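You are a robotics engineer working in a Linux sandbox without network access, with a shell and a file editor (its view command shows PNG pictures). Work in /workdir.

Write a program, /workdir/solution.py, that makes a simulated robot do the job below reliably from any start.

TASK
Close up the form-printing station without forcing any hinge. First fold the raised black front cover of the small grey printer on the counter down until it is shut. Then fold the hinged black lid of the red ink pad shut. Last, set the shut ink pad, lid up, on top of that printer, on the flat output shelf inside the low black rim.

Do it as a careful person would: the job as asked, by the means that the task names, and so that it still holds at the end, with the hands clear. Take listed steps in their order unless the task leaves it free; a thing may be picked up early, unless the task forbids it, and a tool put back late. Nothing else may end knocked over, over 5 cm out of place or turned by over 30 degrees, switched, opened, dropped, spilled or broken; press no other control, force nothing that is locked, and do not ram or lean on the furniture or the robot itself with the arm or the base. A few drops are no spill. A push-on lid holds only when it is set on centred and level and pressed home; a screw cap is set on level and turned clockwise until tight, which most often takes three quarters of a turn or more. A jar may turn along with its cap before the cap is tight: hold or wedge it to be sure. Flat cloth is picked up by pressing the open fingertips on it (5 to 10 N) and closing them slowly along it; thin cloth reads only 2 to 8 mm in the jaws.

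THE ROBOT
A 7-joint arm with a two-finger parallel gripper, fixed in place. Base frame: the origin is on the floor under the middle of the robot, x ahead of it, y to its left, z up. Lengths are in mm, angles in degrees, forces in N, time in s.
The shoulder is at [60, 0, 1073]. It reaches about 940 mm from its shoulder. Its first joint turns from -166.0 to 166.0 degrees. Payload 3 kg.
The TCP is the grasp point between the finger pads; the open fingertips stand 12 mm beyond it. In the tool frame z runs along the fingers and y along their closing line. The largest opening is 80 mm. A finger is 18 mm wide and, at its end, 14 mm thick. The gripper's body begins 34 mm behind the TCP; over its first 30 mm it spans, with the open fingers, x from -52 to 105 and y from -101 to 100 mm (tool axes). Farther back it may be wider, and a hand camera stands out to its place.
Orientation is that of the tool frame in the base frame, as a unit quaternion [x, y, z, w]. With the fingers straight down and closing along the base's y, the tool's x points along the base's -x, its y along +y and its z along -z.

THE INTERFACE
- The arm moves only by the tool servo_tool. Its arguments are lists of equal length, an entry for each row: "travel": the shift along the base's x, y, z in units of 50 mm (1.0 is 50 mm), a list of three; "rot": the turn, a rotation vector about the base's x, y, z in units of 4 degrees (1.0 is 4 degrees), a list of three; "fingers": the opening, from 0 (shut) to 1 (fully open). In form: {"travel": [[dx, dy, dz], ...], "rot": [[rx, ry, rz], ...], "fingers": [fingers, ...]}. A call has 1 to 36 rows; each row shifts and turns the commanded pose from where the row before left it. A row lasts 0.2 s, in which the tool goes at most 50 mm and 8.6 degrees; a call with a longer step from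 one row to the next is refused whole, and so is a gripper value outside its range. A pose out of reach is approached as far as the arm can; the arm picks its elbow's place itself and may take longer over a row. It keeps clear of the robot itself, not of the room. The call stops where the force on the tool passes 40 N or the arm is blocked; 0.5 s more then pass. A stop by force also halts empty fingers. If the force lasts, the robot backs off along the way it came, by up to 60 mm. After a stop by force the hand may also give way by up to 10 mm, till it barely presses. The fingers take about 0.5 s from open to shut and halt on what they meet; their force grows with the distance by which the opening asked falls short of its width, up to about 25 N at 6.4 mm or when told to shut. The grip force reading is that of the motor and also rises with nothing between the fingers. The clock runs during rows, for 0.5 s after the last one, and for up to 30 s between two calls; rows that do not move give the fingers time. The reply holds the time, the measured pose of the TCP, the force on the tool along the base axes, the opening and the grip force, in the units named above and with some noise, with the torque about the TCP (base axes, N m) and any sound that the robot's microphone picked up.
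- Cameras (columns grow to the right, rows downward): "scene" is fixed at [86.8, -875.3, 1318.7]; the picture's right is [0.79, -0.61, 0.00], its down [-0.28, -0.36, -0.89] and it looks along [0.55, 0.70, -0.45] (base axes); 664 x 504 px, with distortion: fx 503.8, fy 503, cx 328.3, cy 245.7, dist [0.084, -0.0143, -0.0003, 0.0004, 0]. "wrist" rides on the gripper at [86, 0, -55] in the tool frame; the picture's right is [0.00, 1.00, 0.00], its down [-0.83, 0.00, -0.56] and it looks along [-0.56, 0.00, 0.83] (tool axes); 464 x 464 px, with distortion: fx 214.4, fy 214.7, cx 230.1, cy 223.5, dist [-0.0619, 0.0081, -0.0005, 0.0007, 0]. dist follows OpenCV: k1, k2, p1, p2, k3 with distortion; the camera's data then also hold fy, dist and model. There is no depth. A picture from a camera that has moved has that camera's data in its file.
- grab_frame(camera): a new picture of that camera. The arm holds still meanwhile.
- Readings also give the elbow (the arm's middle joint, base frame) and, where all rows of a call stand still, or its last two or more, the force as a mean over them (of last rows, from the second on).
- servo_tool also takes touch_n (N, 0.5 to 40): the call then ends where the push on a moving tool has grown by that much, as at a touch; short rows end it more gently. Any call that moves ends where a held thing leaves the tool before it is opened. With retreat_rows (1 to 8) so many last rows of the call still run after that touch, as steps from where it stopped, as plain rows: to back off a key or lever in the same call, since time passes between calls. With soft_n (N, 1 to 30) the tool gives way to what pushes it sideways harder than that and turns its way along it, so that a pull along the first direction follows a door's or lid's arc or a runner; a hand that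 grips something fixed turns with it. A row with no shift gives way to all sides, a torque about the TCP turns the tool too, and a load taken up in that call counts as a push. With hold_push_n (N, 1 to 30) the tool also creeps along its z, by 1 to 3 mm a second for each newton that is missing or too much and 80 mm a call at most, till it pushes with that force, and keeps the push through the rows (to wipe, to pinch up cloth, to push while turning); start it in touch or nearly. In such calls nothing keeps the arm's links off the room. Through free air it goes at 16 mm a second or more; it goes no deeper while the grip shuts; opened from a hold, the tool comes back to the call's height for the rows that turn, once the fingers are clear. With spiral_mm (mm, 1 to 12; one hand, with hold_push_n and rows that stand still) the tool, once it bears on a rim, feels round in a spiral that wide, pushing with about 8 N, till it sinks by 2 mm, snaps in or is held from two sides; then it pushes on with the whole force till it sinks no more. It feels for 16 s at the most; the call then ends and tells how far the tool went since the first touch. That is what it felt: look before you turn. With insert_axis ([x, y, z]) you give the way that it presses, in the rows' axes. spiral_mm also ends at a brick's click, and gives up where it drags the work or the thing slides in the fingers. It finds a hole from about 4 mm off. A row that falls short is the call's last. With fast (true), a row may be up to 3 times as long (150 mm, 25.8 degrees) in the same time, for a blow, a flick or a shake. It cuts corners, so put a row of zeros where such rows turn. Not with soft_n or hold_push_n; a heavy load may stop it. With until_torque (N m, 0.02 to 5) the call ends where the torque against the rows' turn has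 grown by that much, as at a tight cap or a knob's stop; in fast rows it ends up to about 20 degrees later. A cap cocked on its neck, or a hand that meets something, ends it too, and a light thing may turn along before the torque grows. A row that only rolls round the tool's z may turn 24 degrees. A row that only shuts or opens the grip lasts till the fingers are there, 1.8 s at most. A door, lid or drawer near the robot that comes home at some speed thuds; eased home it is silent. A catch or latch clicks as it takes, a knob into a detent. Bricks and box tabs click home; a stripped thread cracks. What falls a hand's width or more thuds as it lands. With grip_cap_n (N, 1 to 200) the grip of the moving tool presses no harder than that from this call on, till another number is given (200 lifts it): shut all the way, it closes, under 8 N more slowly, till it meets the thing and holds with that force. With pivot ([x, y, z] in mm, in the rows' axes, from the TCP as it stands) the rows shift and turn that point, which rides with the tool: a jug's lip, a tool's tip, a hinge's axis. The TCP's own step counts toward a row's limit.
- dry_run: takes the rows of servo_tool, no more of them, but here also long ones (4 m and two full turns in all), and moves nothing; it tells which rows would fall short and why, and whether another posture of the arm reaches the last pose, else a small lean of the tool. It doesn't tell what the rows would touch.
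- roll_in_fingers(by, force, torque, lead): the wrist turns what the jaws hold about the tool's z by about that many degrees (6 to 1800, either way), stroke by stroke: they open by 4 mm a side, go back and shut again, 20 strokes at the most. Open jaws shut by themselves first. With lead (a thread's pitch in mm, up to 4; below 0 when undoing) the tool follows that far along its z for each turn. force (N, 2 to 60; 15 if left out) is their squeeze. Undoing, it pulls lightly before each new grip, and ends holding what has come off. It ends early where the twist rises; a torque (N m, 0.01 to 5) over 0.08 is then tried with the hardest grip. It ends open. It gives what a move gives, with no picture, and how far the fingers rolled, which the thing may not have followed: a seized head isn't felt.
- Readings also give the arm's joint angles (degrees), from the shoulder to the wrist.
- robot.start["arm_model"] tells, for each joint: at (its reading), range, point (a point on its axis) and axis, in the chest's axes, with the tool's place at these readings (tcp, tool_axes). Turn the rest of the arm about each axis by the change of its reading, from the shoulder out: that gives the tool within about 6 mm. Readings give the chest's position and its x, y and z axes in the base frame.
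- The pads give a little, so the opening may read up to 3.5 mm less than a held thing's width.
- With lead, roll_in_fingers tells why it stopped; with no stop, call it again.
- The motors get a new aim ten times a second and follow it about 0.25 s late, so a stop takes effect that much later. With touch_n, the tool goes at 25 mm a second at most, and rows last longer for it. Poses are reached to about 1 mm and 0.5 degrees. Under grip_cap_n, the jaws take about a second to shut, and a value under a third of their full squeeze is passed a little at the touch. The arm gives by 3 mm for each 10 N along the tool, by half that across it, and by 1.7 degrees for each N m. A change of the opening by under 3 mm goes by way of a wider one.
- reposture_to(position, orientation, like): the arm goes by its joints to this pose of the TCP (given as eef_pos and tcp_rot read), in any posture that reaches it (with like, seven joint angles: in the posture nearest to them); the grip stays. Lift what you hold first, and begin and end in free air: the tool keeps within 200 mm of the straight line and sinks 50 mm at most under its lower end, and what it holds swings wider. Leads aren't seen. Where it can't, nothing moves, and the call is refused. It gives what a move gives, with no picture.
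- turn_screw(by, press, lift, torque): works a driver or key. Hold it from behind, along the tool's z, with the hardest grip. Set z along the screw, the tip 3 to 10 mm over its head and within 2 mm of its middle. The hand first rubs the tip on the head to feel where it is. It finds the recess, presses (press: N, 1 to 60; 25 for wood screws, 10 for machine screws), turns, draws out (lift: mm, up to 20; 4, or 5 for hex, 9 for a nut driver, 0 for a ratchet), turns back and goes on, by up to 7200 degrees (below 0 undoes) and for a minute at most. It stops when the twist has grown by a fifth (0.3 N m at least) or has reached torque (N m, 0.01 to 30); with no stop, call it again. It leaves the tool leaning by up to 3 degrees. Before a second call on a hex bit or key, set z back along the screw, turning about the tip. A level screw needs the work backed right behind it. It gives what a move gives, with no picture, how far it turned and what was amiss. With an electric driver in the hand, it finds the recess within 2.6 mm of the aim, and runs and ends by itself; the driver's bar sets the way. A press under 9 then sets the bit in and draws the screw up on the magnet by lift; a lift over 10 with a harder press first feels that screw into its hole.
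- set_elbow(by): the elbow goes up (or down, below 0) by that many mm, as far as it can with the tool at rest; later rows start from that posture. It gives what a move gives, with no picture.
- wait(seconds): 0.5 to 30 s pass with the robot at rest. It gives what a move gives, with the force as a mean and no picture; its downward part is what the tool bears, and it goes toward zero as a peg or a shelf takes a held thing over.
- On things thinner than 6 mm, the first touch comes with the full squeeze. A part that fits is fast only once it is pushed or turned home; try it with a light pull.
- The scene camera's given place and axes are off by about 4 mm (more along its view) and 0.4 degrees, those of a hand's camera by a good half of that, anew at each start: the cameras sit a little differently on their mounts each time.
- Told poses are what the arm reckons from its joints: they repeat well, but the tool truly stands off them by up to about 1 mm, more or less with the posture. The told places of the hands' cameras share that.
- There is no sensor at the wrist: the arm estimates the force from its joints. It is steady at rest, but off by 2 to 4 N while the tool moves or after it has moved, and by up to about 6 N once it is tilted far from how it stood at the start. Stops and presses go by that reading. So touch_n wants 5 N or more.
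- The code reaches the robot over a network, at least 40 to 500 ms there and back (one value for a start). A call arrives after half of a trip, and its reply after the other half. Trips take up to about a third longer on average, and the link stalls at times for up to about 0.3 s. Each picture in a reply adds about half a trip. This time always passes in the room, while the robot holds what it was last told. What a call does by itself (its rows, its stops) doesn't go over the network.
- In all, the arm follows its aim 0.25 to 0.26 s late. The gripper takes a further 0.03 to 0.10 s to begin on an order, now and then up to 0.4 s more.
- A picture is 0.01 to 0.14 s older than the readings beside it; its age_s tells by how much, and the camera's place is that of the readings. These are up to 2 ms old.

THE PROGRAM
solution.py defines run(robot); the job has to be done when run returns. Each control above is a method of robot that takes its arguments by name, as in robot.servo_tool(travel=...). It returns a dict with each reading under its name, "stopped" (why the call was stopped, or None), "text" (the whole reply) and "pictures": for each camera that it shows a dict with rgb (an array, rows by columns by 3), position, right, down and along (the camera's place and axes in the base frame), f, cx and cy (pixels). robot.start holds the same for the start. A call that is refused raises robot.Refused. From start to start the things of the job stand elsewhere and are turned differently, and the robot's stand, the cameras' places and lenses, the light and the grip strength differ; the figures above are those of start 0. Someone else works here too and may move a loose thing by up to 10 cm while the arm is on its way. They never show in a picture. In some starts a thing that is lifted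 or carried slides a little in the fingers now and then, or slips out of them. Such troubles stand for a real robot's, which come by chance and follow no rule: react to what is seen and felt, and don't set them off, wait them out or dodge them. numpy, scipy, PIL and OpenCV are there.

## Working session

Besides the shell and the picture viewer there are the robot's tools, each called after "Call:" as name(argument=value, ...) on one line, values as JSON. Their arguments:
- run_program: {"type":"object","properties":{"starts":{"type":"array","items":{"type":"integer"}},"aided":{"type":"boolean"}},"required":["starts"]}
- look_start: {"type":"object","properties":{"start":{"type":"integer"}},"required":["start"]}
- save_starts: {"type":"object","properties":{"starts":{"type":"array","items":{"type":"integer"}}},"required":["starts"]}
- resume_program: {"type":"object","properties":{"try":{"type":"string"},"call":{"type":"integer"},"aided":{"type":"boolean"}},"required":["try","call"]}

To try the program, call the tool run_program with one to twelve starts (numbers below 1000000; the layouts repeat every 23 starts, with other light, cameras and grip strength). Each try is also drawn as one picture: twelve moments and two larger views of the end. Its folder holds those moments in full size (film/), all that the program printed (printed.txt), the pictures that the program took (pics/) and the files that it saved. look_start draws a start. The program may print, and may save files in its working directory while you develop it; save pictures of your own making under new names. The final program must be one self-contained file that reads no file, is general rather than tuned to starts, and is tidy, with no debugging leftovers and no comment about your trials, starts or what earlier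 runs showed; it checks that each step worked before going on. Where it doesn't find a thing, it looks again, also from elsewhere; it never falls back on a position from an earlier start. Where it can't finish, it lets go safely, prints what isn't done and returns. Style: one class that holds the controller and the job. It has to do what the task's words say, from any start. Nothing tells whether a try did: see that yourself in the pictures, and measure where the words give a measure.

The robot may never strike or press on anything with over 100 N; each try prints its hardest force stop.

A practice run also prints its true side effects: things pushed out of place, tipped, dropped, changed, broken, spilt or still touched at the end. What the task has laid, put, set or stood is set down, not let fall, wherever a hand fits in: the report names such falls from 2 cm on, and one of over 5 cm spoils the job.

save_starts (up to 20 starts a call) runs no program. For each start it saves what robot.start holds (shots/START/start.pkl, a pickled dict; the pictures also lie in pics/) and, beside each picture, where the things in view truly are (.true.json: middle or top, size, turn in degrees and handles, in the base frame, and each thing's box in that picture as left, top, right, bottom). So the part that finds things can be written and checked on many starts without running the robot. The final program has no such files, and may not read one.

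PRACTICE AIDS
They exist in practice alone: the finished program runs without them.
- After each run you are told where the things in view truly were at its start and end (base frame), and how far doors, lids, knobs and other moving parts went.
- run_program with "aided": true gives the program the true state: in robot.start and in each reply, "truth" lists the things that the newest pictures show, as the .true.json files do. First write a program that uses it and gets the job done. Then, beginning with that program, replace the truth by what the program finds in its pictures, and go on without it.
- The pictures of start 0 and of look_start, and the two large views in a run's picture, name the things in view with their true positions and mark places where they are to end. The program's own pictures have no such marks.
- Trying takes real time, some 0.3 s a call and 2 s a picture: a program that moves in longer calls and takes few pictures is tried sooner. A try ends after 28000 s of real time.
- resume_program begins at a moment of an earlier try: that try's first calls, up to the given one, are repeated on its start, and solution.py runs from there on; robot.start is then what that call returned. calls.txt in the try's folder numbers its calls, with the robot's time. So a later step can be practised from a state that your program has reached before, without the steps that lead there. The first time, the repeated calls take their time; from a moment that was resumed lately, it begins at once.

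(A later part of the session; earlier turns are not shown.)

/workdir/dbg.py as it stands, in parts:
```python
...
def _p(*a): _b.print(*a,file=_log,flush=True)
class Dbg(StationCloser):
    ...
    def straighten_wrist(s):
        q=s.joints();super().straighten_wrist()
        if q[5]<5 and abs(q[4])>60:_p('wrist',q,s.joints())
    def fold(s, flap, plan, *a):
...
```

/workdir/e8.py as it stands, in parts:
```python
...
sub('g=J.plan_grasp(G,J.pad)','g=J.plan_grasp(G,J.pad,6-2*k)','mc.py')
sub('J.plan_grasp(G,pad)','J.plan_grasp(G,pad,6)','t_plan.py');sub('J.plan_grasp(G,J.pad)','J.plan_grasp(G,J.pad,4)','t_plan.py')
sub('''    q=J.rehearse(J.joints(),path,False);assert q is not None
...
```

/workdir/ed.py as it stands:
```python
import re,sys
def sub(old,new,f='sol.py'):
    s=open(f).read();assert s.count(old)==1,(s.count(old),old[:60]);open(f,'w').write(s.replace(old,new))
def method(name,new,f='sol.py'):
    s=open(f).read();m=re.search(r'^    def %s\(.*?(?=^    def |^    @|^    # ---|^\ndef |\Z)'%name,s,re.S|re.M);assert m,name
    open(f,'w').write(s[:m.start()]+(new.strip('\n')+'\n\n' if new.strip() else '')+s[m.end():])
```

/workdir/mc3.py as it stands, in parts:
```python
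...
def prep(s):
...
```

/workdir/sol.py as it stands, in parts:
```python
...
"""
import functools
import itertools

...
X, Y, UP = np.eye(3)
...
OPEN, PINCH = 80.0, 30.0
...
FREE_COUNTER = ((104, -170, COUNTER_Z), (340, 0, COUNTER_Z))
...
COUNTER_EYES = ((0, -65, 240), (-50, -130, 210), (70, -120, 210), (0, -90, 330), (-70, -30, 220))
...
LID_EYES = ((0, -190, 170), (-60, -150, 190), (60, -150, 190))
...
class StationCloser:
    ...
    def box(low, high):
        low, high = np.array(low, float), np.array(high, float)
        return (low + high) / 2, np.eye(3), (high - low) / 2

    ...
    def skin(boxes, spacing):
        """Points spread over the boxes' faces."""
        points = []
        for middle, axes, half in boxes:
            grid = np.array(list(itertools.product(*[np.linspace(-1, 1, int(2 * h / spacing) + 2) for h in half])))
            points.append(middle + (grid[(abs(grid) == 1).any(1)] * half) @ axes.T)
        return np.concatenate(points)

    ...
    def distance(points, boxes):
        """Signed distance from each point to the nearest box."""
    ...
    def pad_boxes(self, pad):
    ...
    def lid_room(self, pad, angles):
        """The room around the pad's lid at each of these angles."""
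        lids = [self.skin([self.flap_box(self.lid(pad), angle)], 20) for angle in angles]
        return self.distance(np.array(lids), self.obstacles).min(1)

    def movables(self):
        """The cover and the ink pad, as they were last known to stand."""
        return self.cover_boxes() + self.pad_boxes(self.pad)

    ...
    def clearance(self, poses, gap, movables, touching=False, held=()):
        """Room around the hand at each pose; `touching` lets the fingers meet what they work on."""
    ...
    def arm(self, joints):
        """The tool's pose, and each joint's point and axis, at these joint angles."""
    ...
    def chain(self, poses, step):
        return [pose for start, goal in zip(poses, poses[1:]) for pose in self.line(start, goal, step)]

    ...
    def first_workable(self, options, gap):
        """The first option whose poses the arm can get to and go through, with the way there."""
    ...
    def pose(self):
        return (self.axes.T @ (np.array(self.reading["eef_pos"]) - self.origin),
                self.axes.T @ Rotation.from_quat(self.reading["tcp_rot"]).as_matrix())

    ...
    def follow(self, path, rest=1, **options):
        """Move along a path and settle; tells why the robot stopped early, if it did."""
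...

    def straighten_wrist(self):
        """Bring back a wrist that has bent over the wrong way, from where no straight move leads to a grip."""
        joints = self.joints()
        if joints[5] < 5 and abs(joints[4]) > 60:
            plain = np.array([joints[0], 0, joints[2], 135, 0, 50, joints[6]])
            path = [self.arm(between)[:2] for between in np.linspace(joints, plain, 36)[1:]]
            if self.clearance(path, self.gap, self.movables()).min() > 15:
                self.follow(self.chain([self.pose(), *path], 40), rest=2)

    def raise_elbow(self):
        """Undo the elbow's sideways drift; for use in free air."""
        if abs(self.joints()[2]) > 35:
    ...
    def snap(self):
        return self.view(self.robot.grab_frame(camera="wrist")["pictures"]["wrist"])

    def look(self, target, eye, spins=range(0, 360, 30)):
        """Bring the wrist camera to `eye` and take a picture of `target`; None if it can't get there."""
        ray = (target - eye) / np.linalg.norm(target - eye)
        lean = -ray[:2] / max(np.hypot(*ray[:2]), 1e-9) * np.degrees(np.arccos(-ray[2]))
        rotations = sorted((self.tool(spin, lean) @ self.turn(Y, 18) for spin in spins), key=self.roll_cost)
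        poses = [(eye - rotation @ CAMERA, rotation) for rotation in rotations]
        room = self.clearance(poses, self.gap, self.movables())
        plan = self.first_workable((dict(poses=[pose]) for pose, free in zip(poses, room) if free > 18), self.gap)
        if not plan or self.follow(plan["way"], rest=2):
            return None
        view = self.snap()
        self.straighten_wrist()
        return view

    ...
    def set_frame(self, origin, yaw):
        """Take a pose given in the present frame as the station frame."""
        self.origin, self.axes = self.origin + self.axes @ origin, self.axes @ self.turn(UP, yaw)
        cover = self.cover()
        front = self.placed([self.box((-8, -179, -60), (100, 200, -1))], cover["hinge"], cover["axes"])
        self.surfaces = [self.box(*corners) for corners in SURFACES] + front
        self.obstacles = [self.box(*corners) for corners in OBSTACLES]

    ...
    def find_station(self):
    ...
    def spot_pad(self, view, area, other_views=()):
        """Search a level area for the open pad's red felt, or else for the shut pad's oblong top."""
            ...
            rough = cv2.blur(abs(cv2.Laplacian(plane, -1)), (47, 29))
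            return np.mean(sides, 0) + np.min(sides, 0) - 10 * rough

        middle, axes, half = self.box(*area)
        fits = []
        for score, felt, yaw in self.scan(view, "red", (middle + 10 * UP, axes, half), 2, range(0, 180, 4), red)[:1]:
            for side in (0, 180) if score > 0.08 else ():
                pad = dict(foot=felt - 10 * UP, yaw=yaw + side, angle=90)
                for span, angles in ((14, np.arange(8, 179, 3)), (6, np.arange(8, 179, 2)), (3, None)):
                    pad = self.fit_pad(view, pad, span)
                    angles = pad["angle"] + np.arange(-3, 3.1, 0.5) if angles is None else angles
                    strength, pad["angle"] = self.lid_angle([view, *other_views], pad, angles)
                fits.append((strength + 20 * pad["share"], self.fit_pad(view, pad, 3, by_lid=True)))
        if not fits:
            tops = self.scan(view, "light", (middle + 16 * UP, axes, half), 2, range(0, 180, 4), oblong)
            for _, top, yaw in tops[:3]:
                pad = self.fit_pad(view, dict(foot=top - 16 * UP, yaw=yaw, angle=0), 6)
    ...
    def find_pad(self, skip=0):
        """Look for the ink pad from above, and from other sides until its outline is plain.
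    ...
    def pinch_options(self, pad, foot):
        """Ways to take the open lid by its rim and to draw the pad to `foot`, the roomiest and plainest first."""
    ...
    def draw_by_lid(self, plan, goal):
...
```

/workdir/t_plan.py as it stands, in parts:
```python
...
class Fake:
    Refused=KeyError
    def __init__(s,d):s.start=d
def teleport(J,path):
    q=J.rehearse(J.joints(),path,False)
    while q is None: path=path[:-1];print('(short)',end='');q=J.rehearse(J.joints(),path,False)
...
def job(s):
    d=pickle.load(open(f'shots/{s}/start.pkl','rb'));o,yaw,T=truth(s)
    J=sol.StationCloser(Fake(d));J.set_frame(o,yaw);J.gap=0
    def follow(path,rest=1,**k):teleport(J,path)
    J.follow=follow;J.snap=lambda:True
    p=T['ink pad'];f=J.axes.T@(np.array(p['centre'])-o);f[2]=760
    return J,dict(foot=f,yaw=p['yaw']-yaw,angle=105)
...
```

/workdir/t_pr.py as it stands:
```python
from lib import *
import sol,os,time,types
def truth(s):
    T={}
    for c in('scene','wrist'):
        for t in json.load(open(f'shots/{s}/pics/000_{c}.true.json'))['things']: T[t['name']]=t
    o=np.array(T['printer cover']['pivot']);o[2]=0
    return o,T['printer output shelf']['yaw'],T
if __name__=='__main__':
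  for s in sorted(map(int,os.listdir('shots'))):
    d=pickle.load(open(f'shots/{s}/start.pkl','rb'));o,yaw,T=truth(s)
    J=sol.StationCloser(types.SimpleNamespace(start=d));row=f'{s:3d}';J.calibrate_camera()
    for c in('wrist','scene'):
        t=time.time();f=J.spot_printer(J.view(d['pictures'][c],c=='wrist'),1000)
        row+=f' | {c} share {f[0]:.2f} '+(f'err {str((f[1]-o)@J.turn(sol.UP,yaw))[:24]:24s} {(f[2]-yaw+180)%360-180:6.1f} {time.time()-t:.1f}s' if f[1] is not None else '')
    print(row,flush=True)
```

```bash
cd /workdir && export OMP_NUM_THREADS=1 OPENBLAS_NUM_THREADS=1 && python - <<'E'
from ed import *
method('straighten_wrist','''
    def straighten_wrist(self):
        """Bring back a wrist that has bent over the wrong way, from where few straight moves lead on."""
        joints = self.joints()
        for shoulder in (0, -15, -30) if joints[5] < 0 or abs(joints[4]) > 115 else ():
            plain = np.array([joints[0], shoulder, joints[2], 135, 0, 50, joints[6]])
            path = [self.arm(between)[:2] for between in np.linspace(joints, plain, 36)[1:]]
            if self.clearance(path, self.gap, self.movables()).min() > 15:
                self.follow(self.chain([self.pose(), *path], 40), rest=2)
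                return
''')
sub('''        if not plan or self.follow(plan["way"], rest=2):
            return None
        view = self.snap()
''','''        view = self.snap() if plan and not self.follow(plan["way"], rest=2) else None
''')
E
cat > t52.py <<'E'
from mc3 import *
import itertools
def spy(J):
    f=J.straighten_wrist
    def g():
        q=J.joints();f()
        if q[5]<0 or abs(q[4])>115:print('   wrist',q.round(),'->',J.joints().round(),J.pose()[0].round(),flush=True)
    J.straighten_wrist=g
for s in range(int(sys.argv[1]),int(sys.argv[2])):
    J,pad=prep(s);spy(J);J.pad=pad;print(s,J.origin[:2].round())
    for e in sol.LID_EYES+sol.COUNTER_EYES:
        J.look(pad['foot']+35*UP,pad['foot']+e) or print('   nolook',e)
E
python t52.py 0 12 > a.txt & python t52.py 12 23 > b.txt; wait; cat a.txt b.txt
```

```text
0 [ 689. -372.]
   wrist [ 27.  31. -61. 154.  12. -27. -40.] -> [ 34.  -0. -67. 135.  -0.  50. -40.] [  83. -236.  962.]
   nolook (60, -150, 190)
1 [800. 374.]
   wrist [107.  61. -75. 144. -22.  -9.  -2.] -> [108.  -0. -76. 135.  -0.  50.  -2.] [ 121. -330.  962.]
   wrist [ 84.  31. -66. 147. -17. -19. -34.] -> [ 81.  -0. -63. 135.  -0.  50. -34.] [ 224. -282.  962.]
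   wrist [ 78.  30. -65. 148. -26. -25. -59.] -> [ 72.   0. -58. 135.  -0.  50. -59.] [ 260. -272.  962.]
2 [ 374. -800.]
   wrist [  1.  72. -61. 137.  20. -25. -64.] -> [ 23.   0. -82. 135.   0.  50. -64.] [  72. -383.  962.]
   wrist [  5.  77. -68. 134.  -3. -12. -80.] -> [ 18.   0. -82. 135.   0.  50. -80.] [  97. -370.  962.]
   wrist [-45.  26. -24. 132.  33. -17. -91.] -> [-35.  -0. -34. 135.   0.  50. -91.] [ 146. -348.  962.]
   wrist [-39.  29. -45. 134. -32. -21. -62.] -> [-47.  -0. -37. 135.  -0.  50. -62.] [ 271. -320.  962.]
3 [301. 760.]
   wrist [ 114.   15.  -50.  138. -149.   18.   59.] -> [114.  -0. -50. 135.  -0.  50.  59.] [ 207. -253.  962.]
4 [443. 689.]
   wrist [  92.   15.  -34.  138. -126.   30.   57.] -> [ 88.   0. -30. 135.   0.  50.  57.] [ 109. -288.  962.]
   wrist [ 54.  12.  -4. 141.  26.  -7.  34.] -> [ 58.  -0.  -8. 135.  -0.  50.  34.] [ 172. -278.  962.]
   wrist [ 61.  13. -14. 131. 153.   9. -34.] -> [ 60.   0. -13. 135.   0.  50. -34.] [ 198. -277.  962.]
5 [ 830. -231.]
   wrist [ 75.  75. -66. 155.   9. -16. -39.] -> [ 95.   0. -85. 135.   0.  50. -39.] [ -13. -431.  962.]
   wrist [ 51.  28. -70. 155.  -2. -20. -44.] -> [ 53.  -0. -72. 135.  -0.  50. -44.] [ 168. -275.  962.]
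   wrist [ 43.  15. -67. 150.  -2.  -6. -57.] -> [ 44.  -0. -67. 135.  -0.  50. -57.] [ 205. -259.  962.]
6 [750. 324.]
   wrist [  75.   13.  -45.  155. -125.   48.   43.] -> [ 71.  -0. -40. 135.  -0.  50.  43.] [  77. -276.  962.]
   wrist [  56.    7.  -58.  141. -101.   -7.   48.] -> [ 54.  -0. -56. 135.  -0.  50.  48.] [ 339. -208.  962.]
7 [372. 689.]
   wrist [136.  50. -82. 147. -45. -21.  25.] -> [128.   0. -75. 135.   0.  50.  25.] [ 197. -231.  962.]
(short)(short)(short)(short)(short)(short)(short)(short)(short)(short)(short)(short)(short)(short)(short)(short)(short)(short)(short)(short)(short)(short)(short)(short)   wrist [  93.   22.  -55.  126. -109.  -19.   31.] -> [ 109.   47.  -83.  115. -102.  -28.   78.] [276. -97. 989.]
(short)(short)(short)(short)(short)(short)(short)(short)(short)(short)(short)(short)(short)(short)(short)(short)(short)(short)(short)   wrist [ 127.   28.  -83.  120. -146.  -27.   13.] -> [ 122.   54.  -95.  113. -105.  -29.   63.] [ 215.  -87. 1068.]
(short)(short)(short)(short)(short)(short)(short)(short)(short)(short)(short)(short)(short)(short)(short)(short)(short)(short)(short)   wrist [ 112.   48.  -66.  107. -146.  -29.  -11.] -> [ 118.   57.  -91.  105. -105.  -29.   41.] [ 182.  -53. 1058.]
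8 [ 324. -750.]
   wrist [ -55.   19.  -18.  140. -137.   44.   40.] -> [-60.   0. -13. 135.  -0.  50.  40.] [ 125. -288.  962.]
   wrist [-118.   18.   37.  135.   58.  -10.   28.] -> [-109.   -0.   28.  135.    0.   50.   28.] [ 188. -274.  962.]
9 [301. 760.]
   wrist [  78.   16.    2.  143. -118.   54.   31.] -> [ 72.   0.   7. 135.  -0.  50.  31.] [  92. -312.  962.]
10 [750. 224.]
   wrist [ 87.  35. -68. 157.  12. -24. -32.] -> [ 96.   0. -76. 135.   0.  50. -32.] [  66. -235.  962.]
   nolook (60, -150, 190)
11 [301. 760.]
   wrist [ 101.   12.  -35.  139. -141.   21.   49.] -> [ 99.  -0. -34. 135.  -0.  50.  49.] [ 195. -257.  962.]
12 [750. 324.]
   wrist [  12.   14.   19.  149. -124.   57.   32.] -> [  7.  -0.  24. 135.  -0.  50.  32.] [  78. -275.  962.]
13 [750. 224.]
   wrist [  66.   12.  -44.  156. -136.   48.   46.] -> [ 63.   0. -40. 135.  -0.  50.  46.] [  41. -244.  962.]
   wrist [  33.    7.  -41.  140. -101.   -9.   13.] -> [ 32.  -0. -40. 135.  -0.  50.  13.] [ 291. -213.  962.]
14 [301. 759.]
   wrist [  69.   17.   10.  142. -119.   56.   30.] -> [ 62.  -0.  16. 135.   0.  50.  30.] [  98. -307.  962.]
   wrist [  52.   11.    5.  134. -129.    9.   25.] -> [ 51.  -0.   6. 135.  -0.  50.  25.] [ 266. -236.  962.]
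15 [301. 759.]
   wrist [ 103.   22.  -27.  137. -118.   44.   35.] -> [ 97.  -0. -21. 135.  -0.  50.  35.] [ 120. -293.  962.]
   wrist [ 46.  15.  21. 137.  59. -13.  41.] -> [ 56.  -0.  11. 135.   0.  50.  41.] [ 189. -259.  962.]
16 [372. 759.]
   wrist [  77.   19.   -8.  138. -127.   48.   33.] -> [ 72.   0.  -2. 135.  -0.  50.  33.] [ 114. -320.  962.]
   wrist [ 36.  16.  22. 139.  37. -12.  56.] -> [ 43.  -0.  16. 135.   0.  50.  56.] [ 205. -288.  962.]
17 [ 374. -750.]
   wrist [ 13.  67. -56. 150.  35. -27. -71.] -> [ 44.   1. -87. 135.   1.  50. -71.] [ -38. -421.  962.]
   wrist [-12.  25. -60. 151.  -2. -22. -52.] -> [-11.  -0. -60. 135.  -0.  50. -52.] [ 161. -293.  962.]
18 [301. 759.]
   wrist [  67.   18.   14.  142. -118.   57.   29.] -> [ 60.   0.  21. 135.   0.  50.  29.] [  87. -314.  962.]
19 [301. 759.]
   wrist [  63.   20.   20.  140. -116.   60.   27.] -> [ 54.  -0.  29. 135.  -0.  50.  27.] [  70. -327.  962.]
20 [301. 759.]
   wrist [  62.   16.   21.  146. -117.   60.   30.] -> [ 55.  -0.  27. 135.  -0.  50.  30.] [  73. -324.  962.]
21 [800. 324.]
   wrist [ 104.   57.  -80.  134. -106.   -5.   74.] -> [ 98.  -0. -74. 135.  -0.  50.  74.] [ 130. -298.  962.]
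   wrist [ 67.  13. -52. 148.   4.  -8.  70.] -> [ 68.  -0. -54. 135.  -0.  50.  70.] [ 205. -273.  962.]
22 [750. 224.]
   wrist [ 98.  39. -78. 163.  -1. -24. -16.] -> [102.  -0. -82. 135.  -0.  50. -16.] [  58. -238.  962.]
   wrist [ 69.   5. -75. 156. -39. -14. -19.] -> [ 63.  -0. -69. 135.  -0.  50. -19.] [ 275. -211.  962.]
```

```bash
cd /workdir && tail -30 probe.py; echo ------; tail -30 probe2.py; grep -l reposture *.py runs/*/calls.txt | head
```

```text
import pickle
def run(robot):
    s=robot.start
    print({k:v for k,v in s.items() if k in('time','stopped','text','eef_pos','tcp_rot','contact_force','finger_gap','finger_force','heard','joint angles')})
    g=robot.grab_frame(camera='wrist'); robot.grab_frame(camera='scene')
    print([t for t in g.get('truth') or [] if 'ink' in t['name']])
    pickle.dump(s,open('start.pkl','wb'))
------
import numpy as np
def run(robot):
    s=robot.start
    def show(r):
        T={t['name']:t for t in r.get('truth') or []}
        p=T.get('ink pad',{});l=T.get('ink pad lid',{})
        print(r['time'],r['eef_pos'],r['finger_gap'],r['finger_force'],p.get('centre'),p.get('yaw'),p.get('tilt'),l.get('centre'),l.get('now'),l.get('axis'),r.get('heard'),r['stopped'])
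    show(s); print(s['tcp_rot'])
    show(robot.grab_frame(camera='wrist'))
    for i in range(8):
        r=robot.servo_tool(travel=[[0,0,0.24]],rot=[[0,0,0]],fingers=[0]);show(r)
    for i in range(6):
        r=robot.wait(seconds=1);show(r)
    robot.grab_frame(camera='wrist')
```

```bash
cd /workdir && export OMP_NUM_THREADS=1 OPENBLAS_NUM_THREADS=1 && cp sol.py sol_v7c.py && python - <<'E'
from ed import *
method('straighten_wrist','''
    def straighten_wrist(self):
        """Bring back a wrist that has bent over the wrong way, from where few straight moves lead on."""
        joints = self.joints()
        for shoulder in (0, -15, -30) if joints[5] < 0 or abs(joints[4]) > 115 else ():
            plain = np.array([np.clip(joints[0] + joints[2], -150, 150), shoulder, 0, 135, 0, 50, joints[6]])
            path = [self.arm(between)[:2] for between in np.linspace(joints, plain, 36)[1:]]
            if self.clearance(path, self.gap, self.movables()).min() > 20:
                position, rotation = self.origin + self.axes @ path[-1][0], self.axes @ path[-1][1]
                with contextlib.suppress(self.robot.Refused):
                    self.reading = self.robot.reposture_to(position=position.tolist(), like=plain.tolist(),
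                                                           orientation=Rotation.from_matrix(rotation).as_quat().tolist())
                    return
''')
sub('import functools\n','import contextlib\nimport functools\n')
sub('''        if q[5]<5 and abs(q[4])>60:_p('wrist',q,s.joints())''','''        if q[5]<0 or abs(q[4])>115:_p('wrist',q,s.joints(),s.pose()[0],s.reading['time'],s.reading['stopped'],s.reading['text'][-200:].replace('\\n',' ') if 0 else '')''','dbg.py')
E
cat > hook5.py <<'E'
def _work(s):
    s.find_station(); s.cover_angle=100
    C=s.box(*FREE_COUNTER)[0]
    v=s.look(C,C+COUNTER_EYES[0]); pad=StationCloser.spot_pad(s,v,FREE_COUNTER); s.pad=dict(pad,angle=105)
    for e in LID_EYES+COUNTER_EYES[1:3]+LID_EYES[:1]:
        _p('LOOK',e,bool(s.look(pad['foot']+35*UP,pad['foot']+e)))
Dbg.work=_work
E
cat sol.py dbg.py hook5.py > solution.py
```

```text
(no output)
```

Call:
run_program(starts=[7,1,4], aided=true)

```text
start 7: the program ran to its end; ended at 59 s after 19 calls; force stops 0; side effects: none; picture: runs/040_start7/film.png
truly, at the start (base frame, mm): printer cover middle [411.0, 652.0, 937.0], turned to 80.0 degrees (shut 0.0, open 135.0); ink pad lid middle [530.0, 463.0, 802.0], turned to 105.1 degrees (shut 0.0, open 178.0); ink pad middle [479.0, 472.0, 766.0], turned -101.0 degrees; printer output shelf top [276.0, 785.0, 931.0], turned -45.0 degrees; printer power switch middle [319.0, 510.0, 789.0], turned to -12.0 degrees (shut -12.0, open 12.0); paper guide middle [376.0, 577.0, 813.0], slid to 0.0 (shut 0.0, open 34.0); copy key middle [-219.0, 658.0, 986.0], slid to -0.0 (shut 0.0, open 2.0); form printer middle [355.0, 724.0, 857.0], turned -45.0 degrees
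truly, at the end (base frame, mm): ink pad lid middle [530.0, 463.0, 802.0], turned to 105.1 degrees (shut 0.0, open 178.0); ink pad middle [479.0, 472.0, 766.0], turned -101.0 degrees; fish skin crisp middle [527.0, 357.0, 798.0], turned -108.0 degrees; fish skin crisp middle [521.0, 335.0, 781.0], turned -96.0 degrees; fish skin crisp middle [540.0, 315.0, 793.0], turned -153.0 degrees; fish skin crisp middle [538.0, 390.0, 797.0], turned -110.0 degrees; fish skin crisp middle [539.0, 371.0, 790.0], turned -117.0 degrees; fish skin crisp middle [524.0, 292.0, 781.0], turned -92.0 degrees; fish skin crisp middle [524.0, 280.0, 784.0], turned -99.0 degrees; fish skin crisp middle [544.0, 345.0, 789.0], turned -127.0 degrees; fish skin crisp middle [527.0, 331.0, 774.0], turned -124.0 degrees; fish skin crisp middle [560.0, 369.0, 802.0], turned -127.0 degrees; fish skin crisp middle [561.0, 343.0, 797.0], turned -103.0 degrees; fish skin crisp middle [542.0, 308.0, 775.0], turned -138.0 degrees; fish skin crisp middle [554.0, 307.0, 784.0], turned -137.0 degrees; fish skin crisp middle [578.0, 350.0, 803.0], turned -108.0 degrees
truly, parts that move: printer cover turns from 0 (shut) to 135 (open) degrees: 80 at the start, 80 to 80 on the way, 80 at the end; ink pad lid turns from 0 (shut) to 178 (open) degrees: 105.1 at the start, 105.1 to 105.1 on the way, 105.1 at the end; printer power switch turns from -12 (shut) to 12 (open) degrees: -12 at the start, -12 to -12 on the way, -12 at the end; paper guide slides from 0 (shut) to 34 (open) mm: 0 at the start, 0 to 0 on the way, 0 at the end; copy key slides from 0 (shut) to 2 (open) mm: -0 at the start, -0 to -0 on the way, -0 at the end; print key slides from 0 (shut) to 2 (open) mm: -0 at the start, -0 to -0 on the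 way, -0 at the end

start 1: the program ran to its end; ended at 63 s after 20 calls; force stops 0; side effects: none; picture: runs/040_start1/film.png
truly, at the start (base frame, mm): printer cover middle [802.0, 320.0, 937.0], turned to 80.0 degrees (shut 0.0, open 135.0); ink pad lid middle [742.0, 157.0, 802.0], turned to 105.1 degrees (shut 0.0, open 178.0); ink pad middle [691.0, 148.0, 766.0], turned -80.0 degrees; printer output shelf top [800.0, 510.0, 931.0], turned -90.0 degrees; copy key middle [360.0, 770.0, 986.0], slid to -0.0 (shut 0.0, open 2.0)
truly, at the end (base frame, mm): printer cover middle [802.0, 320.0, 937.0], turned to 80.0 degrees (shut 0.0, open 135.0); ink pad lid middle [742.0, 157.0, 802.0], turned to 105.1 degrees (shut 0.0, open 178.0); ink pad middle [691.0, 148.0, 766.0], turned -80.0 degrees; printer output shelf top [800.0, 510.0, 931.0], turned -90.0 degrees; fish skin crisp middle [675.0, 30.0, 798.0], turned -153.0 degrees; fish skin crisp middle [619.0, -22.0, 784.0], turned -144.0 degrees; fish skin crisp middle [627.0, -14.0, 781.0], turned -137.0 degrees; fish skin crisp middle [655.0, 19.0, 781.0], turned -141.0 degrees; fish skin crisp middle [655.0, -9.0, 793.0], turned 162.0 degrees; fish skin crisp middle [657.0, 11.0, 774.0], turned -169.0 degrees; fish skin crisp middle [678.0, 9.0, 789.0], turned -172.0 degrees; fish skin crisp middle [693.0, 31.0, 790.0], turned -162.0 degrees; fish skin crisp middle [706.0, 46.0, 797.0], turned -155.0 degrees; fish skin crisp middle [651.0, -15.0, 775.0], turned 177.0 degrees; fish skin crisp middle [689.0, -4.0, 797.0], turned -148.0 degrees; fish skin crisp middle [658.0, -24.0, 784.0], turned 178.0 degrees
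truly, parts that move: printer cover turns from 0 (shut) to 135 (open) degrees: 80 at the start, 80 to 80 on the way, 80 at the end; ink pad lid turns from 0 (shut) to 178 (open) degrees: 105.1 at the start, 105.1 to 105.1 on the way, 105.1 at the end; copy key slides from 0 (shut) to 2 (open) mm: -0 at the start, -0 to -0 on the way, -0 at the end; paper guide slides from 0 (shut) to 34 (open) mm: 0 at the start, 0 to 0 on the way, 0 at the end; print key slides from 0 (shut) to 2 (open) mm: -0 at the start, -0 to -0 on the way, -0 at the end; printer power switch turns from -12 (shut) to 12 (open) degrees: -12 at the start, -12 to -12 on the way, -12 at the end

start 4: the program ran to its end; ended at 65 s after 20 calls; force stops 0; side effects: none; picture: runs/040_start4/film.png
truly, at the start (base frame, mm): printer cover middle [482.0, 652.0, 937.0], turned to 80.0 degrees (shut 0.0, open 135.0); ink pad lid middle [560.0, 453.0, 802.0], turned to 105.1 degrees (shut 0.0, open 178.0); ink pad middle [512.0, 471.0, 766.0], turned -111.0 degrees; printer output shelf top [346.0, 785.0, 931.0], turned -45.0 degrees; top sheet of the pile middle [736.0, 575.0, 1030.0], its own corners [[561.0, 591.0, 1005.0], [740.0, 401.0, 1056.0], [910.0, 559.0, 1058.0], [729.0, 752.0, 1027.0]], 100% lying open; wad of forms middle [730.0, 570.0, 1014.0], turned -45.0 degrees; wad of forms middle [742.0, 582.0, 999.0], turned -45.0 degrees
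truly, at the end (base frame, mm): printer cover middle [482.0, 652.0, 937.0], turned to 80.0 degrees (shut 0.0, open 135.0); ink pad lid middle [560.0, 453.0, 802.0], turned to 105.1 degrees (shut 0.0, open 178.0); ink pad middle [512.0, 471.0, 766.0], turned -111.0 degrees; fish skin crisp middle [598.0, 357.0, 798.0], turned -108.0 degrees; fish skin crisp middle [591.0, 335.0, 781.0], turned -96.0 degrees; fish skin crisp middle [594.0, 280.0, 784.0], turned -99.0 degrees; fish skin crisp middle [594.0, 292.0, 781.0], turned -92.0 degrees; fish skin crisp middle [611.0, 315.0, 793.0], turned -153.0 degrees; fish skin crisp middle [598.0, 331.0, 774.0], turned -124.0 degrees; fish skin crisp middle [609.0, 371.0, 790.0], turned -117.0 degrees; fish skin crisp middle [609.0, 390.0, 797.0], turned -110.0 degrees; printer power switch middle [390.0, 510.0, 789.0], turned to -12.0 degrees (shut -12.0, open 12.0); fish skin crisp middle [615.0, 345.0, 789.0], turned -127.0 degrees; fish skin crisp middle [612.0, 308.0, 775.0], turned -138.0 degrees; fish skin crisp middle [630.0, 369.0, 802.0], turned -127.0 degrees; fish skin crisp middle [631.0, 343.0, 797.0], turned -103.0 degrees
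truly, parts that move: printer cover turns from 0 (shut) to 135 (open) degrees: 80 at the start, 80 to 80 on the way, 80 at the end; ink pad lid turns from 0 (shut) to 178 (open) degrees: 105.1 at the start, 105.1 to 105.1 on the way, 105.1 at the end; paper guide slides from 0 (shut) to 34 (open) mm: 0 at the start, 0 to 0 on the way, 0 at the end; printer power switch turns from -12 (shut) to 12 (open) degrees: -12 at the start, -12 to -12 on the way, -12 at the end; print key slides from 0 (shut) to 2 (open) mm: -0 at the start, -0 to -0 on the way, -0 at the end
```

```bash
cd /workdir && for s in 7 1 4; do sed -e 's/TRUE pad.*//' -e 's/ err \[[^]]*\]//' -e 's/  */ /g' runs/040_start$s/log.txt | tail -n +7 | cut -c1-200; echo; done; grep -n repost runs/040_start7/calls.txt | cut -c1-400
```

```text
 t27.1 n19 at [ 278.4 -161.8 916.1] F [ 0.6 0.8 -0.6] gap 0.0 q [ 53 9 -7 137 62 18 62] 
 t33.5 n7 at [ 286.3 -220.5 858.2] F [-0.9 3.8 -0.6] gap 0.0 q [ 50 12 -13 151 149 51 -39] 
wrist [ 50.5 12.1 -13.2 150.9 148.9 50.9 -38.9] [ 50.9 0. -13.6 134.9 -0.1 50.1 -38.8] [ 332. -228.3 962. ] 38.5 None 
LOOK (0, -190, 170) True
 t42.0 n11 at [ 216. -136. 943.6] F [-0.8 -0.9 0.6] gap 0.0 q [ 64 9 -17 137 -40 10 70] 
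LOOK (-60, -150, 190) True
 t45.1 n7 at [ 275.9 -124.2 938.6] F [ 2.4 0.9 -1.3] gap 0.0 q [ -1 15 46 134 34 13 -38] 
LOOK (60, -150, 190) True
 t48.0 n6 at [ 224.5 -116.4 949.3] F [ 0.9 -0.8 0. ] gap 0.0 q [ 44 11 5 131 -20 19 50] 
LOOK (-50, -130, 210) True
 t50.9 n6 at [ 311.7 -103.4 928.7] F [ 2.5 1.7 -1.9] gap 0.0 q [ 8 20 29 122 39 35 -17] 
LOOK (70, -120, 210) True
 t53.9 n6 at [ 286.1 -182.3 911.7] F [-0.3 0.7 -1.6] gap 0.0 q [ 2 11 42 137 127 14 -75] 
wrist [ 1.7 10.7 42.5 137.1 126.8 14.5 -74.9] [ 23.4 -0.1 20.8 135.1 -0.2 49.7 -74.8] [ 274.2 -224.1 961.9] 58.4 None 
LOOK (0, -190, 170) True

 t29.3 n19 at [ 277.3 -161.6 916.7] F [-0.5 0.1 0.5] gap 0.0 q [ 26 15 -13 130 61 15 74] 
 t35.5 n9 at [ 293.7 -237.1 885.1] F [1. 1.3 1.3] gap 0.0 q [ 28 10 -19 143 156 31 -61] 
wrist [ 27.9 9.8 -19.2 143.2 156.4 31.3 -61.4] [ 27.1 -0.1 -18.4 135.2 0.1 49.7 -61.5] [ 302.4 -265.9 961.9] 40.2 None 
LOOK (0, -190, 170) True
 t43.9 n13 at [ 139.2 -227.4 858.6] F [1. 1. 0.5] gap 0.0 q [ 50 26 -13 127 -88 52 -2] 
LOOK (-60, -150, 190) True
 t46.5 n6 at [ 210.3 -239.2 888.9] F [ 0.3 1.8 -0.5] gap 0.0 q [ 35 12 -17 137 -141 21 45] 
wrist [ 35.4 12. -16.9 136.7 -140.8 21.1 44.7] [ 31.4 0. -12.9 135. -0.3 49.9 45.1] [ 222.7 -285.6 961.5] 50.9 None 
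LOOK (60, -150, 190) True
 t53.2 n6 at [ 223.6 -152.7 949.3] F [-1. 0.2 0.3] gap 0.0 q [ 31 14 -17 127 -16 22 59] 
LOOK (-50, -130, 210) True
 t55.7 n6 at [ 309.8 -139.1 928.9] F [-0.8 1.3 -0.3] gap 0.0 q [ -9 17 12 124 51 31 -16] 
LOOK (70, -120, 210) True
 t58.3 n6 at [ 285.2 -219.2 911.4] F [ 0.3 1.5 -0.5] gap 0.0 q [ -2 10 14 134 150 11 -85] 
wrist [ -1.7 10. 13.5 133.6 149.5 11.4 -84.6] [ 2.8 0.1 9. 134.9 0. 50.1 -84.8] [ 277.1 -270.7 961.7] 62.9 None 
LOOK (0, -190, 170) True

frame [443.2 688.3 0. ] -44.92 mount [ 83.8 0.8 -50.5] ('TRUE pivot', array([ -0.6, 0.4, 921. ]), -45.0)
 t32.2 n19 at [ 277.6 -160.6 916. ] F [-1.1 0.4 0.1] gap 0.0 q [ 30 16 9 127 49 21 68] 
 t38.0 n7 at [ 259. -251. 858.4] F [-1.8 1. 2.9] gap 0.0 q [ 20 15 13 146 145 47 -42] 
wrist [ 20.5 14.9 12.7 145.8 144.6 46.7 -42. ] [ 27.2 0.1 6.1 134.9 -0.1 50.2 -41.8] [ 313.4 -286.2 962. ] 42.7 None 
LOOK (0, -190, 170) True
 t46.9 n15 at [ 213.9 -186.5 932. ] F [-1.1 -1.3 0.9] gap 0.0 q [ 53 11 -7 143 2 -8 54] 
wrist [ 53.2 11.4 -7.4 143. 2.2 -7.8 54.5] [ 51.9 0. -6. 135.1 -0.1 49.9 54.7] [ 208.3 -276.3 961.6] 49.7 None 
LOOK (-60, -150, 190) True
 t52.7 n9 at [ 299.2 -174.4 902.8] F [-1. 0.4 0.1] gap 0.0 q [ 33 18 -2 126 79 41 -28] 
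LOOK (60, -150, 190) True
 t55.4 n6 at [ 222. -168.7 939.7] F [-0.8 -0.1 0.3] gap 0.0 q [ 63 12 -15 135 30 8 31] 
LOOK (-50, -130, 210) True
 t58.3 n7 at [ 284.4 -134.3 929.5] F [-0.9 1.1 0. ] gap 0.0 q [ 39 21 -6 115 51 44 -24] 
LOOK (70, -120, 210) True
 t61.0 n6 at [ 258.5 -213.4 911. ] F [-1.1 0.1 0.2] gap 0.0 q [ 39 10 3 135 117 20 -63] 
wrist [ 38.7 10.4 2.6 135.2 117.1 20.4 -62.9] [ 39.5 0. 1.8 135.1 0.1 49.9 -63. ] [ 246.1 -277.2 961.7] 65.0 None 
LOOK (0, -190, 170) True

8:8 38.5 s reposture_to
19:19 58.4 s reposture_to
```

```bash
cd /workdir && export OMP_NUM_THREADS=1 OPENBLAS_NUM_THREADS=1 && python - <<'E'
from ed import *
method('straighten_wrist','''
    def straighten_wrist(self):
        """Bring back a wrist that has bent over the wrong way, from where few straight moves lead on."""
        joints = self.joints()
        for shoulder in (0, -15, -30) if joints[5] < 0 or abs(joints[4]) > 115 else ():
            plain = np.array([joints[0], shoulder, joints[2], 135, 0, 50, joints[6]])
            path = [self.arm(between)[:2] for between in np.linspace(joints, plain, 36)[1:]]
            if self.clearance(path, self.gap, self.movables()).min() > 20:
                position = (self.origin + self.axes @ path[-1][0]).tolist()
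                orientation = Rotation.from_matrix(self.axes @ path[-1][1]).as_quat().tolist()
                with contextlib.suppress(self.robot.Refused):
                    self.reading = self.robot.reposture_to(position=position, orientation=orientation,
                                                           like=plain.tolist())
                    return
''')
sub('''    def __init__(s,d):s.start=d
''','''    def __init__(s,d):s.start=d
    def reposture_to(s,position,orientation,like):return dict(s.J.reading,eef_pos=position,tcp_rot=orientation,**{'joint angles':like})
''','t_plan.py')
sub('''J.set_frame(o,yaw);J.gap=0''','''J.set_frame(o,yaw);J.gap=0;J.robot.J=J''','t_plan.py')
E
(for i in 4 50 12 138 142 19 96; do python mc3.py $i 1 near; done > a.txt 2>&1 &  timeout 400 python mc3.py 200 46 > b.txt 2>&1; wait); sed 's/(short)//g' a.txt b.txt
```

```text
4 s4 open [ 159. -141.] -57 lid None (0s) slid30.0(1s) lid 14 (8s) 
50 s4 open [154. -78.] -60 lid None (0s) slid30.0(1s) lid 14 (8s) 
12 s12 open [175. -68.] -9 lid None (0s) slid0(12s) lid 11 (9s) 
138 s0 open [ 140. -117.] -44 lid None (0s) slid30.0(1s) lid 14 (7s) 
142 s4 open [ 121. -105.] -75 lid None (0s) slid30.0(1s) lid 13 (7s) 
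19 s19 open [129. -53.] -103 lid None (0s) slid30.0(1s) lid 13 (3s) 
96 s4 open [ 127. -121.] -78 lid None (0s) slid30.0(1s) lid 13 (3s) 
200 s16 open [183. -50.] -180 lid 10 (6s) 
201 s17 open [237. -71.] 11 lid None (26s) slid0(13s) lid 12 (8s) 
202 s18 open [ 193. -138.] 83 lid 11 (8s) 
203 s19 open [ 146. -133.] -103 lid None (0s) slid30.0(1s) lid 13 (5s) 
204 s20 open [219. -86.] 54 lid 8 (5s) 
205 s21 open [226. -73.] 169 lid 14 (3s) 
206 s22 open [199. -46.] 171 lid 6 (3s) 
207 s0 open [ 139. -119.] -47 lid None (0s) slid30.0(0s) lid 14 (2s) 
208 s1 open [221. -78.] -3 lid None (14s) slid0(5s) lid 11 (3s) 
209 s2 open [156. -94.] -61 lid None (0s) slid30.0(1s) lid 13 (3s) 
210 s3 open [ 207. -111.] 170 lid 6 (3s) 
211 s4 open [150. -87.] -75 lid None (0s) slid30.0(1s) lid 13 (7s) 
212 s5 open [206. -69.] 166 lid 13 (9s) 
213 s6 open [207. -87.] -83 lid 12 (7s) 
214 s7 open [ 219. -115.] -61 lid 14 (6s) 
215 s8 open [260. -94.] 106 lid 14 (7s) 
216 s9 open [ 255. -138.] 109 lid 13 (7s) 
217 s10 open [258. -82.] 109 lid 14 (8s) 
218 s11 open [222. -58.] 174 lid 13 (6s) 
219 s12 open [ 202. -141.] 10 lid 14 (9s) 
220 s13 open [ 235. -137.] -67 lid 13 (9s) 
221 s14 open [ 198. -133.] 166 lid 14 (4s) 
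222 s15 open [ 202. -127.] 171 lid 12 (3s) 
223 s16 open [ 226. -121.] -159 lid 14 (3s) 
224 s17 open [217. -83.] 12 lid 4 (3s) 
225 s18 open [ 192. -120.] 86 lid 4 (3s) 
226 s19 open [159. -83.] -100 lid None (0s) slid30.0(1s) lid 12 (3s) 
227 s20 open [208. -87.] 73 lid 6 (2s) 
228 s21 open [187. -47.] 175 lid None (15s) slid30.0(0s) lid 9 (2s) 
229 s22 open [ 246. -118.] 170 lid 14 (2s) 
230 s0 open [ 214. -137.] -41 lid 14 (3s) 
231 s1 open [ 199. -138.] 23 lid 14 (2s) 
232 s2 open [ 134. -124.] -65 lid None (0s) slid30.0(1s) lid 13 (3s) 
233 s3 open [193. -76.] 175 lid 14 (3s) 
234 s4 open [ 229. -139.] -67 lid 14 (3s) 
235 s5 open [ 192. -125.] 161 lid 14 (3s) 
236 s6 open [ 223. -106.] -89 lid 14 (3s) 
237 s7 open [ 139. -118.] -70 lid None (0s) slid30.0(1s) lid 10 (5s) 
238 s8 open [ 200. -120.] 97 lid 10 (8s) 
239 s9 open [ 203. -130.] 107 lid 14 (8s) 
240 s10 open [ 203. -114.] 98 lid 12 (7s) 
241 s11 open [222. -41.] 174 lid 6 (8s) 
242 s12 open [ 248. -145.] -4 lid 14 (7s) 
243 s13 open [112. -93.] -69 lid None (0s) slid30.0(1s) lid 14 (9s) 
244 s14 open [ 194. -104.] 164 lid 14 (8s) 
```

```bash
cd /workdir && export OMP_NUM_THREADS=1 OPENBLAS_NUM_THREADS=1 && python -m py_compile sol.py && timeout 500 python pv.py 039_start19 | cut -c12-200; head -30 runs/039_start19/calls.txt
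```

```text
 1 spot cam [ 31.3 -61.5 245.5] | spot [-0.1  1.4] yaw -0.4 ang 105/105 share 1.00 | fit [-0.2  1.4] yaw -0.4 ang 105/105 share 1.00
 2 spot cam [   0.1 -194.3  171.7] | spot [0.2 3. ] yaw -0.7 ang 105/105 share 1.00 | fit [0.2 3. ] yaw -0.7 ang 105/105 share 1.00
 3 stay cam [  61.7 -112.2  163.6] | spot [ 0.3 -0.5] yaw -0.3 ang 104/105 share 0.76 | fit [-0.  -0.4] yaw 0.1 ang 105/105 share 0.81
 4 stay cam [ 114.8 -130.8  132.8] | spot [95.7  2.3] yaw -173.2 ang 0/105 share 0.31 | fit [-2.1  0.9] yaw -0.7 ang 105/105 share 0.57
 5 spot cam [  31.9 -145.6  215.3] | spot [-1.1 -3.1] yaw -0.1 ang 104/105 share 0.94 | fit [-1.1 -1.6] yaw -0.0 ang 105/105 share 0.97
 6 spot cam [ -62.9 -154.1  194.3] | spot [-1.4 -2.7] yaw -0.5 ang 104/105 share 1.00 | fit [-1.6 -2.3] yaw -0.4 ang 105/105 share 1.00
 7 spot cam [-162.5  -80.   386.8] | spot [-1.  -4.1] yaw 0.6 ang 103/105 share 0.87 | fit [-1.1 -4.1] yaw 0.7 ang 105/105 share 0.87
 8 spot cam [ 155.  -135.3  214.8] | spot [-43.2  21.5] yaw 179.1 ang 8/105 share 0.47 | fit [-0.2 -2.7] yaw 2.2 ang 105/105 share 0.68
 9 spot cam [-107.3 -138.6  194.5] | spot [-0.9 -1.4] yaw -0.3 ang 105/105 share 0.95 | fit [-0.9 -1.5] yaw -0.3 ang 105/105 share 1.00
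 11 spot cam [  83.3 -102.6  336.6] | spot [-3.3 -1.8] yaw 0.2 ang 106/105 share 0.90 | fit [-2.9 -2. ] yaw 0.1 ang 105/105 share 0.90
 12 spot cam [ -64.6 -155.4  194.1] | spot [ 2.3 -7.5] yaw 39.1 ang 126/105 share 0.43 | fit [-2.3 -1.6] yaw 0.1 ang 105/105 share 1.00
 14 spot cam [ 16.2 -43.7 225.9] | spot [-2.5  0.1] yaw 0.5 ang 106/105 share 1.00 | fit [-2.1  0. ] yaw 0.4 ang 105/105 share 1.00
 15 spot cam [ -61.5 -153.5  195.4] | spot [-3.5  1. ] yaw 1.6 ang 108/105 share 1.00 | fit [-1.6  0.4] yaw 0.1 ang 105/105 share 1.00
 16 spot cam [ 157.4 -137.   212.9] | spot [-48.5  20.3] yaw 179.5 ang 10/105 share 0.53 | fit [-1.7  1.6] yaw 0.3 ang 105/105 share 0.71
 17 spot cam [  28.7 -148.9  193.2] | spot [-1.2  1.1] yaw 0.2 ang 105/105 share 1.00 | fit [-1.1  1. ] yaw 0.2 ang 105/105 share 1.00
 19 spot cam [  85.6 -106.   335. ] | spot [-2.8  2. ] yaw 0.2 ang 106/105 share 0.87 | fit [-2.   1.9] yaw -0.2 ang 105/105 share 0.87
 20 spot cam [  59.7 -152.4  192.2] | spot [-9.2  3.9] yaw -177.4 ang 181/105 share 0.68 | fit [-0.2  0.8] yaw 0.8 ang 105/105 share 0.65
 21 stay cam [-25.5 -65.3 131.2] | spot [-1.5 -2.3] yaw 0.3 ang 104/105 share 0.67 | fit [-1.4 -2.4] yaw 0.6 ang 105/105 share 0.67
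 23 spot cam [  -5.2 -196.3  173.6] | spot [-0.3 -3.8] yaw -0.4 ang 104/105 share 0.97 | fit [-0.3 -1.5] yaw -0.1 ang 105/105 share 1.00
 25 spot cam [ 15.9 -43.3 228. ] | spot [-2.8 -0.4] yaw 0.5 ang 106/105 share 1.00 | fit [-2.4 -0.6] yaw 0.5 ang 105/105 share 1.00
 26 spot cam [  -3.  -194.2  174. ] | spot [-1.9 -1. ] yaw 0.3 ang 104/105 share 1.00 | fit [-2.4 -0.8] yaw 0.4 ang 105/105 share 1.00
 28 spot cam [ -62.9 -153.3  195.6] | spot [-1.9 -0.6] yaw 0.0 ang 104/105 share 1.00 | fit [-2.  -0.5] yaw 0.1 ang 105/105 share 1.00
 29 spot cam [ 85. -79. 246.] | spot [-3.3  0.1] yaw -179.7 ang 181/105 share 0.74 | fit [-2.5 -0.3] yaw 0.5 ang 105/105 share 0.75
 30 spot cam [  59.3 -155.6  192.8] | spot [-8.1  2.9] yaw 1.0 ang 110/105 share 0.76 | fit [0.3 0. ] yaw 0.7 ang 105/105 share 0.67
 31 spot cam [  33.5 -147.4  213.9] | spot [-0.4  1.3] yaw 0.1 ang 105/105 share 0.97 | fit [-0.3  1.2] yaw 0.1 ang 105/105 share 0.97
 32 spot cam [  -0.4 -194.8  171.2] | spot [0.3 0.3] yaw -0.1 ang 104/105 share 0.97 | fit [0.  0.3] yaw -0.1 ang 105/105 share 0.97
 33 spot cam [ 154.9 -136.6  214.7] | spot [-44.2  19.5] yaw 179.5 ang 6/105 share 0.47 | fit [-0.6 -0.2] yaw 0.0 ang 105/105 share 0.82
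 41 spot cam [  83.6 -100.3  335.4] | spot [-3.5 -1. ] yaw 0.2 ang 106/105 share 0.87 | fit [-3.1 -1.1] yaw 0.0 ang 105/105 share 0.87
 42 spot cam [  56.1 -155.   195.9] | spot [-9.2  0.8] yaw 1.7 ang 111/105 share 0.91 | fit [-0.6 -2.4] yaw 2.5 ang 105/105 share 0.67
 44 spot cam [ 14.3 -40.2 224.3] | spot [-2.8 -0.3] yaw 0.5 ang 106/105 share 1.00 | fit [-2.4 -0.5] yaw 0.4 ang 105/105 share 1.00
 45 spot cam [  59.  -153.1  195.3] | spot [-10.2   1.3] yaw -177.5 ang 181/105 share 0.70 | fit [-1.9 -1.2] yaw 1.5 ang 105/105 share 0.68
1 15.1 s servo_tool
2 19.1 s servo_tool
3 19.4 s grab_frame
4 29.1 s servo_tool
5 31.5 s servo_tool
6 36.3 s servo_tool
7 40.8 s servo_tool
8 46.3 s servo_tool
9 48.1 s servo_tool
10 51.0 s servo_tool
11 51.2 s grab_frame
12 58.0 s servo_tool
13 58.5 s grab_frame
14 77.4 s servo_tool
15 77.7 s grab_frame
16 80.7 s servo_tool
17 81.0 s grab_frame
18 83.2 s servo_tool
19 85.5 s servo_tool
20 85.7 s grab_frame
21 91.7 s servo_tool
22 92.0 s grab_frame
23 100.9 s servo_tool
24 101.2 s grab_frame
25 106.4 s servo_tool
26 106.7 s grab_frame
27 112.9 s servo_tool
28 113.2 s grab_frame
29 122.3 s servo_tool
30 122.5 s grab_frame
```

```bash
cd /workdir && export OMP_NUM_THREADS=1 OPENBLAS_NUM_THREADS=1 && python - <<'E'
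from ed import *
sub('''((14, np.arange(8, 179, 3)), (6, np.arange(8, 179, 2)), (3, None))''','''((14, np.arange(8, 160, 3)), (6, np.arange(8, 160, 2)), (3, None))''')
E
cat > hook6.py <<'E'
# test hook: put the open pad partly under the input tray first
_sl=Dbg.shut_lid
def _shut(s):
    if not getattr(s,'did',0):
        s.did=1;pad=s.find_pad()
        for x,y in [(x,y) for x in range(120,200,6) for y in (-95,-110,-125)]:
            g=dict(pad,foot=np.array([x,y,760.]))
            if s.lid_room(g,[pad['angle']])[0]<9 or s.distance(s.skin(s.pad_boxes(g),10),s.obstacles).min()<6:continue
            plan=s.first_workable(s.pinch_options(pad,g['foot']),PINCH)
            if plan:_p('HOOK to',g);s.draw_by_lid(plan,g);break
        _p('HOOK over')
    _sl(s)
Dbg.shut_lid=_shut
E
cat sol.py dbg.py hook6.py > solution.py
```

```text
(no output)
```

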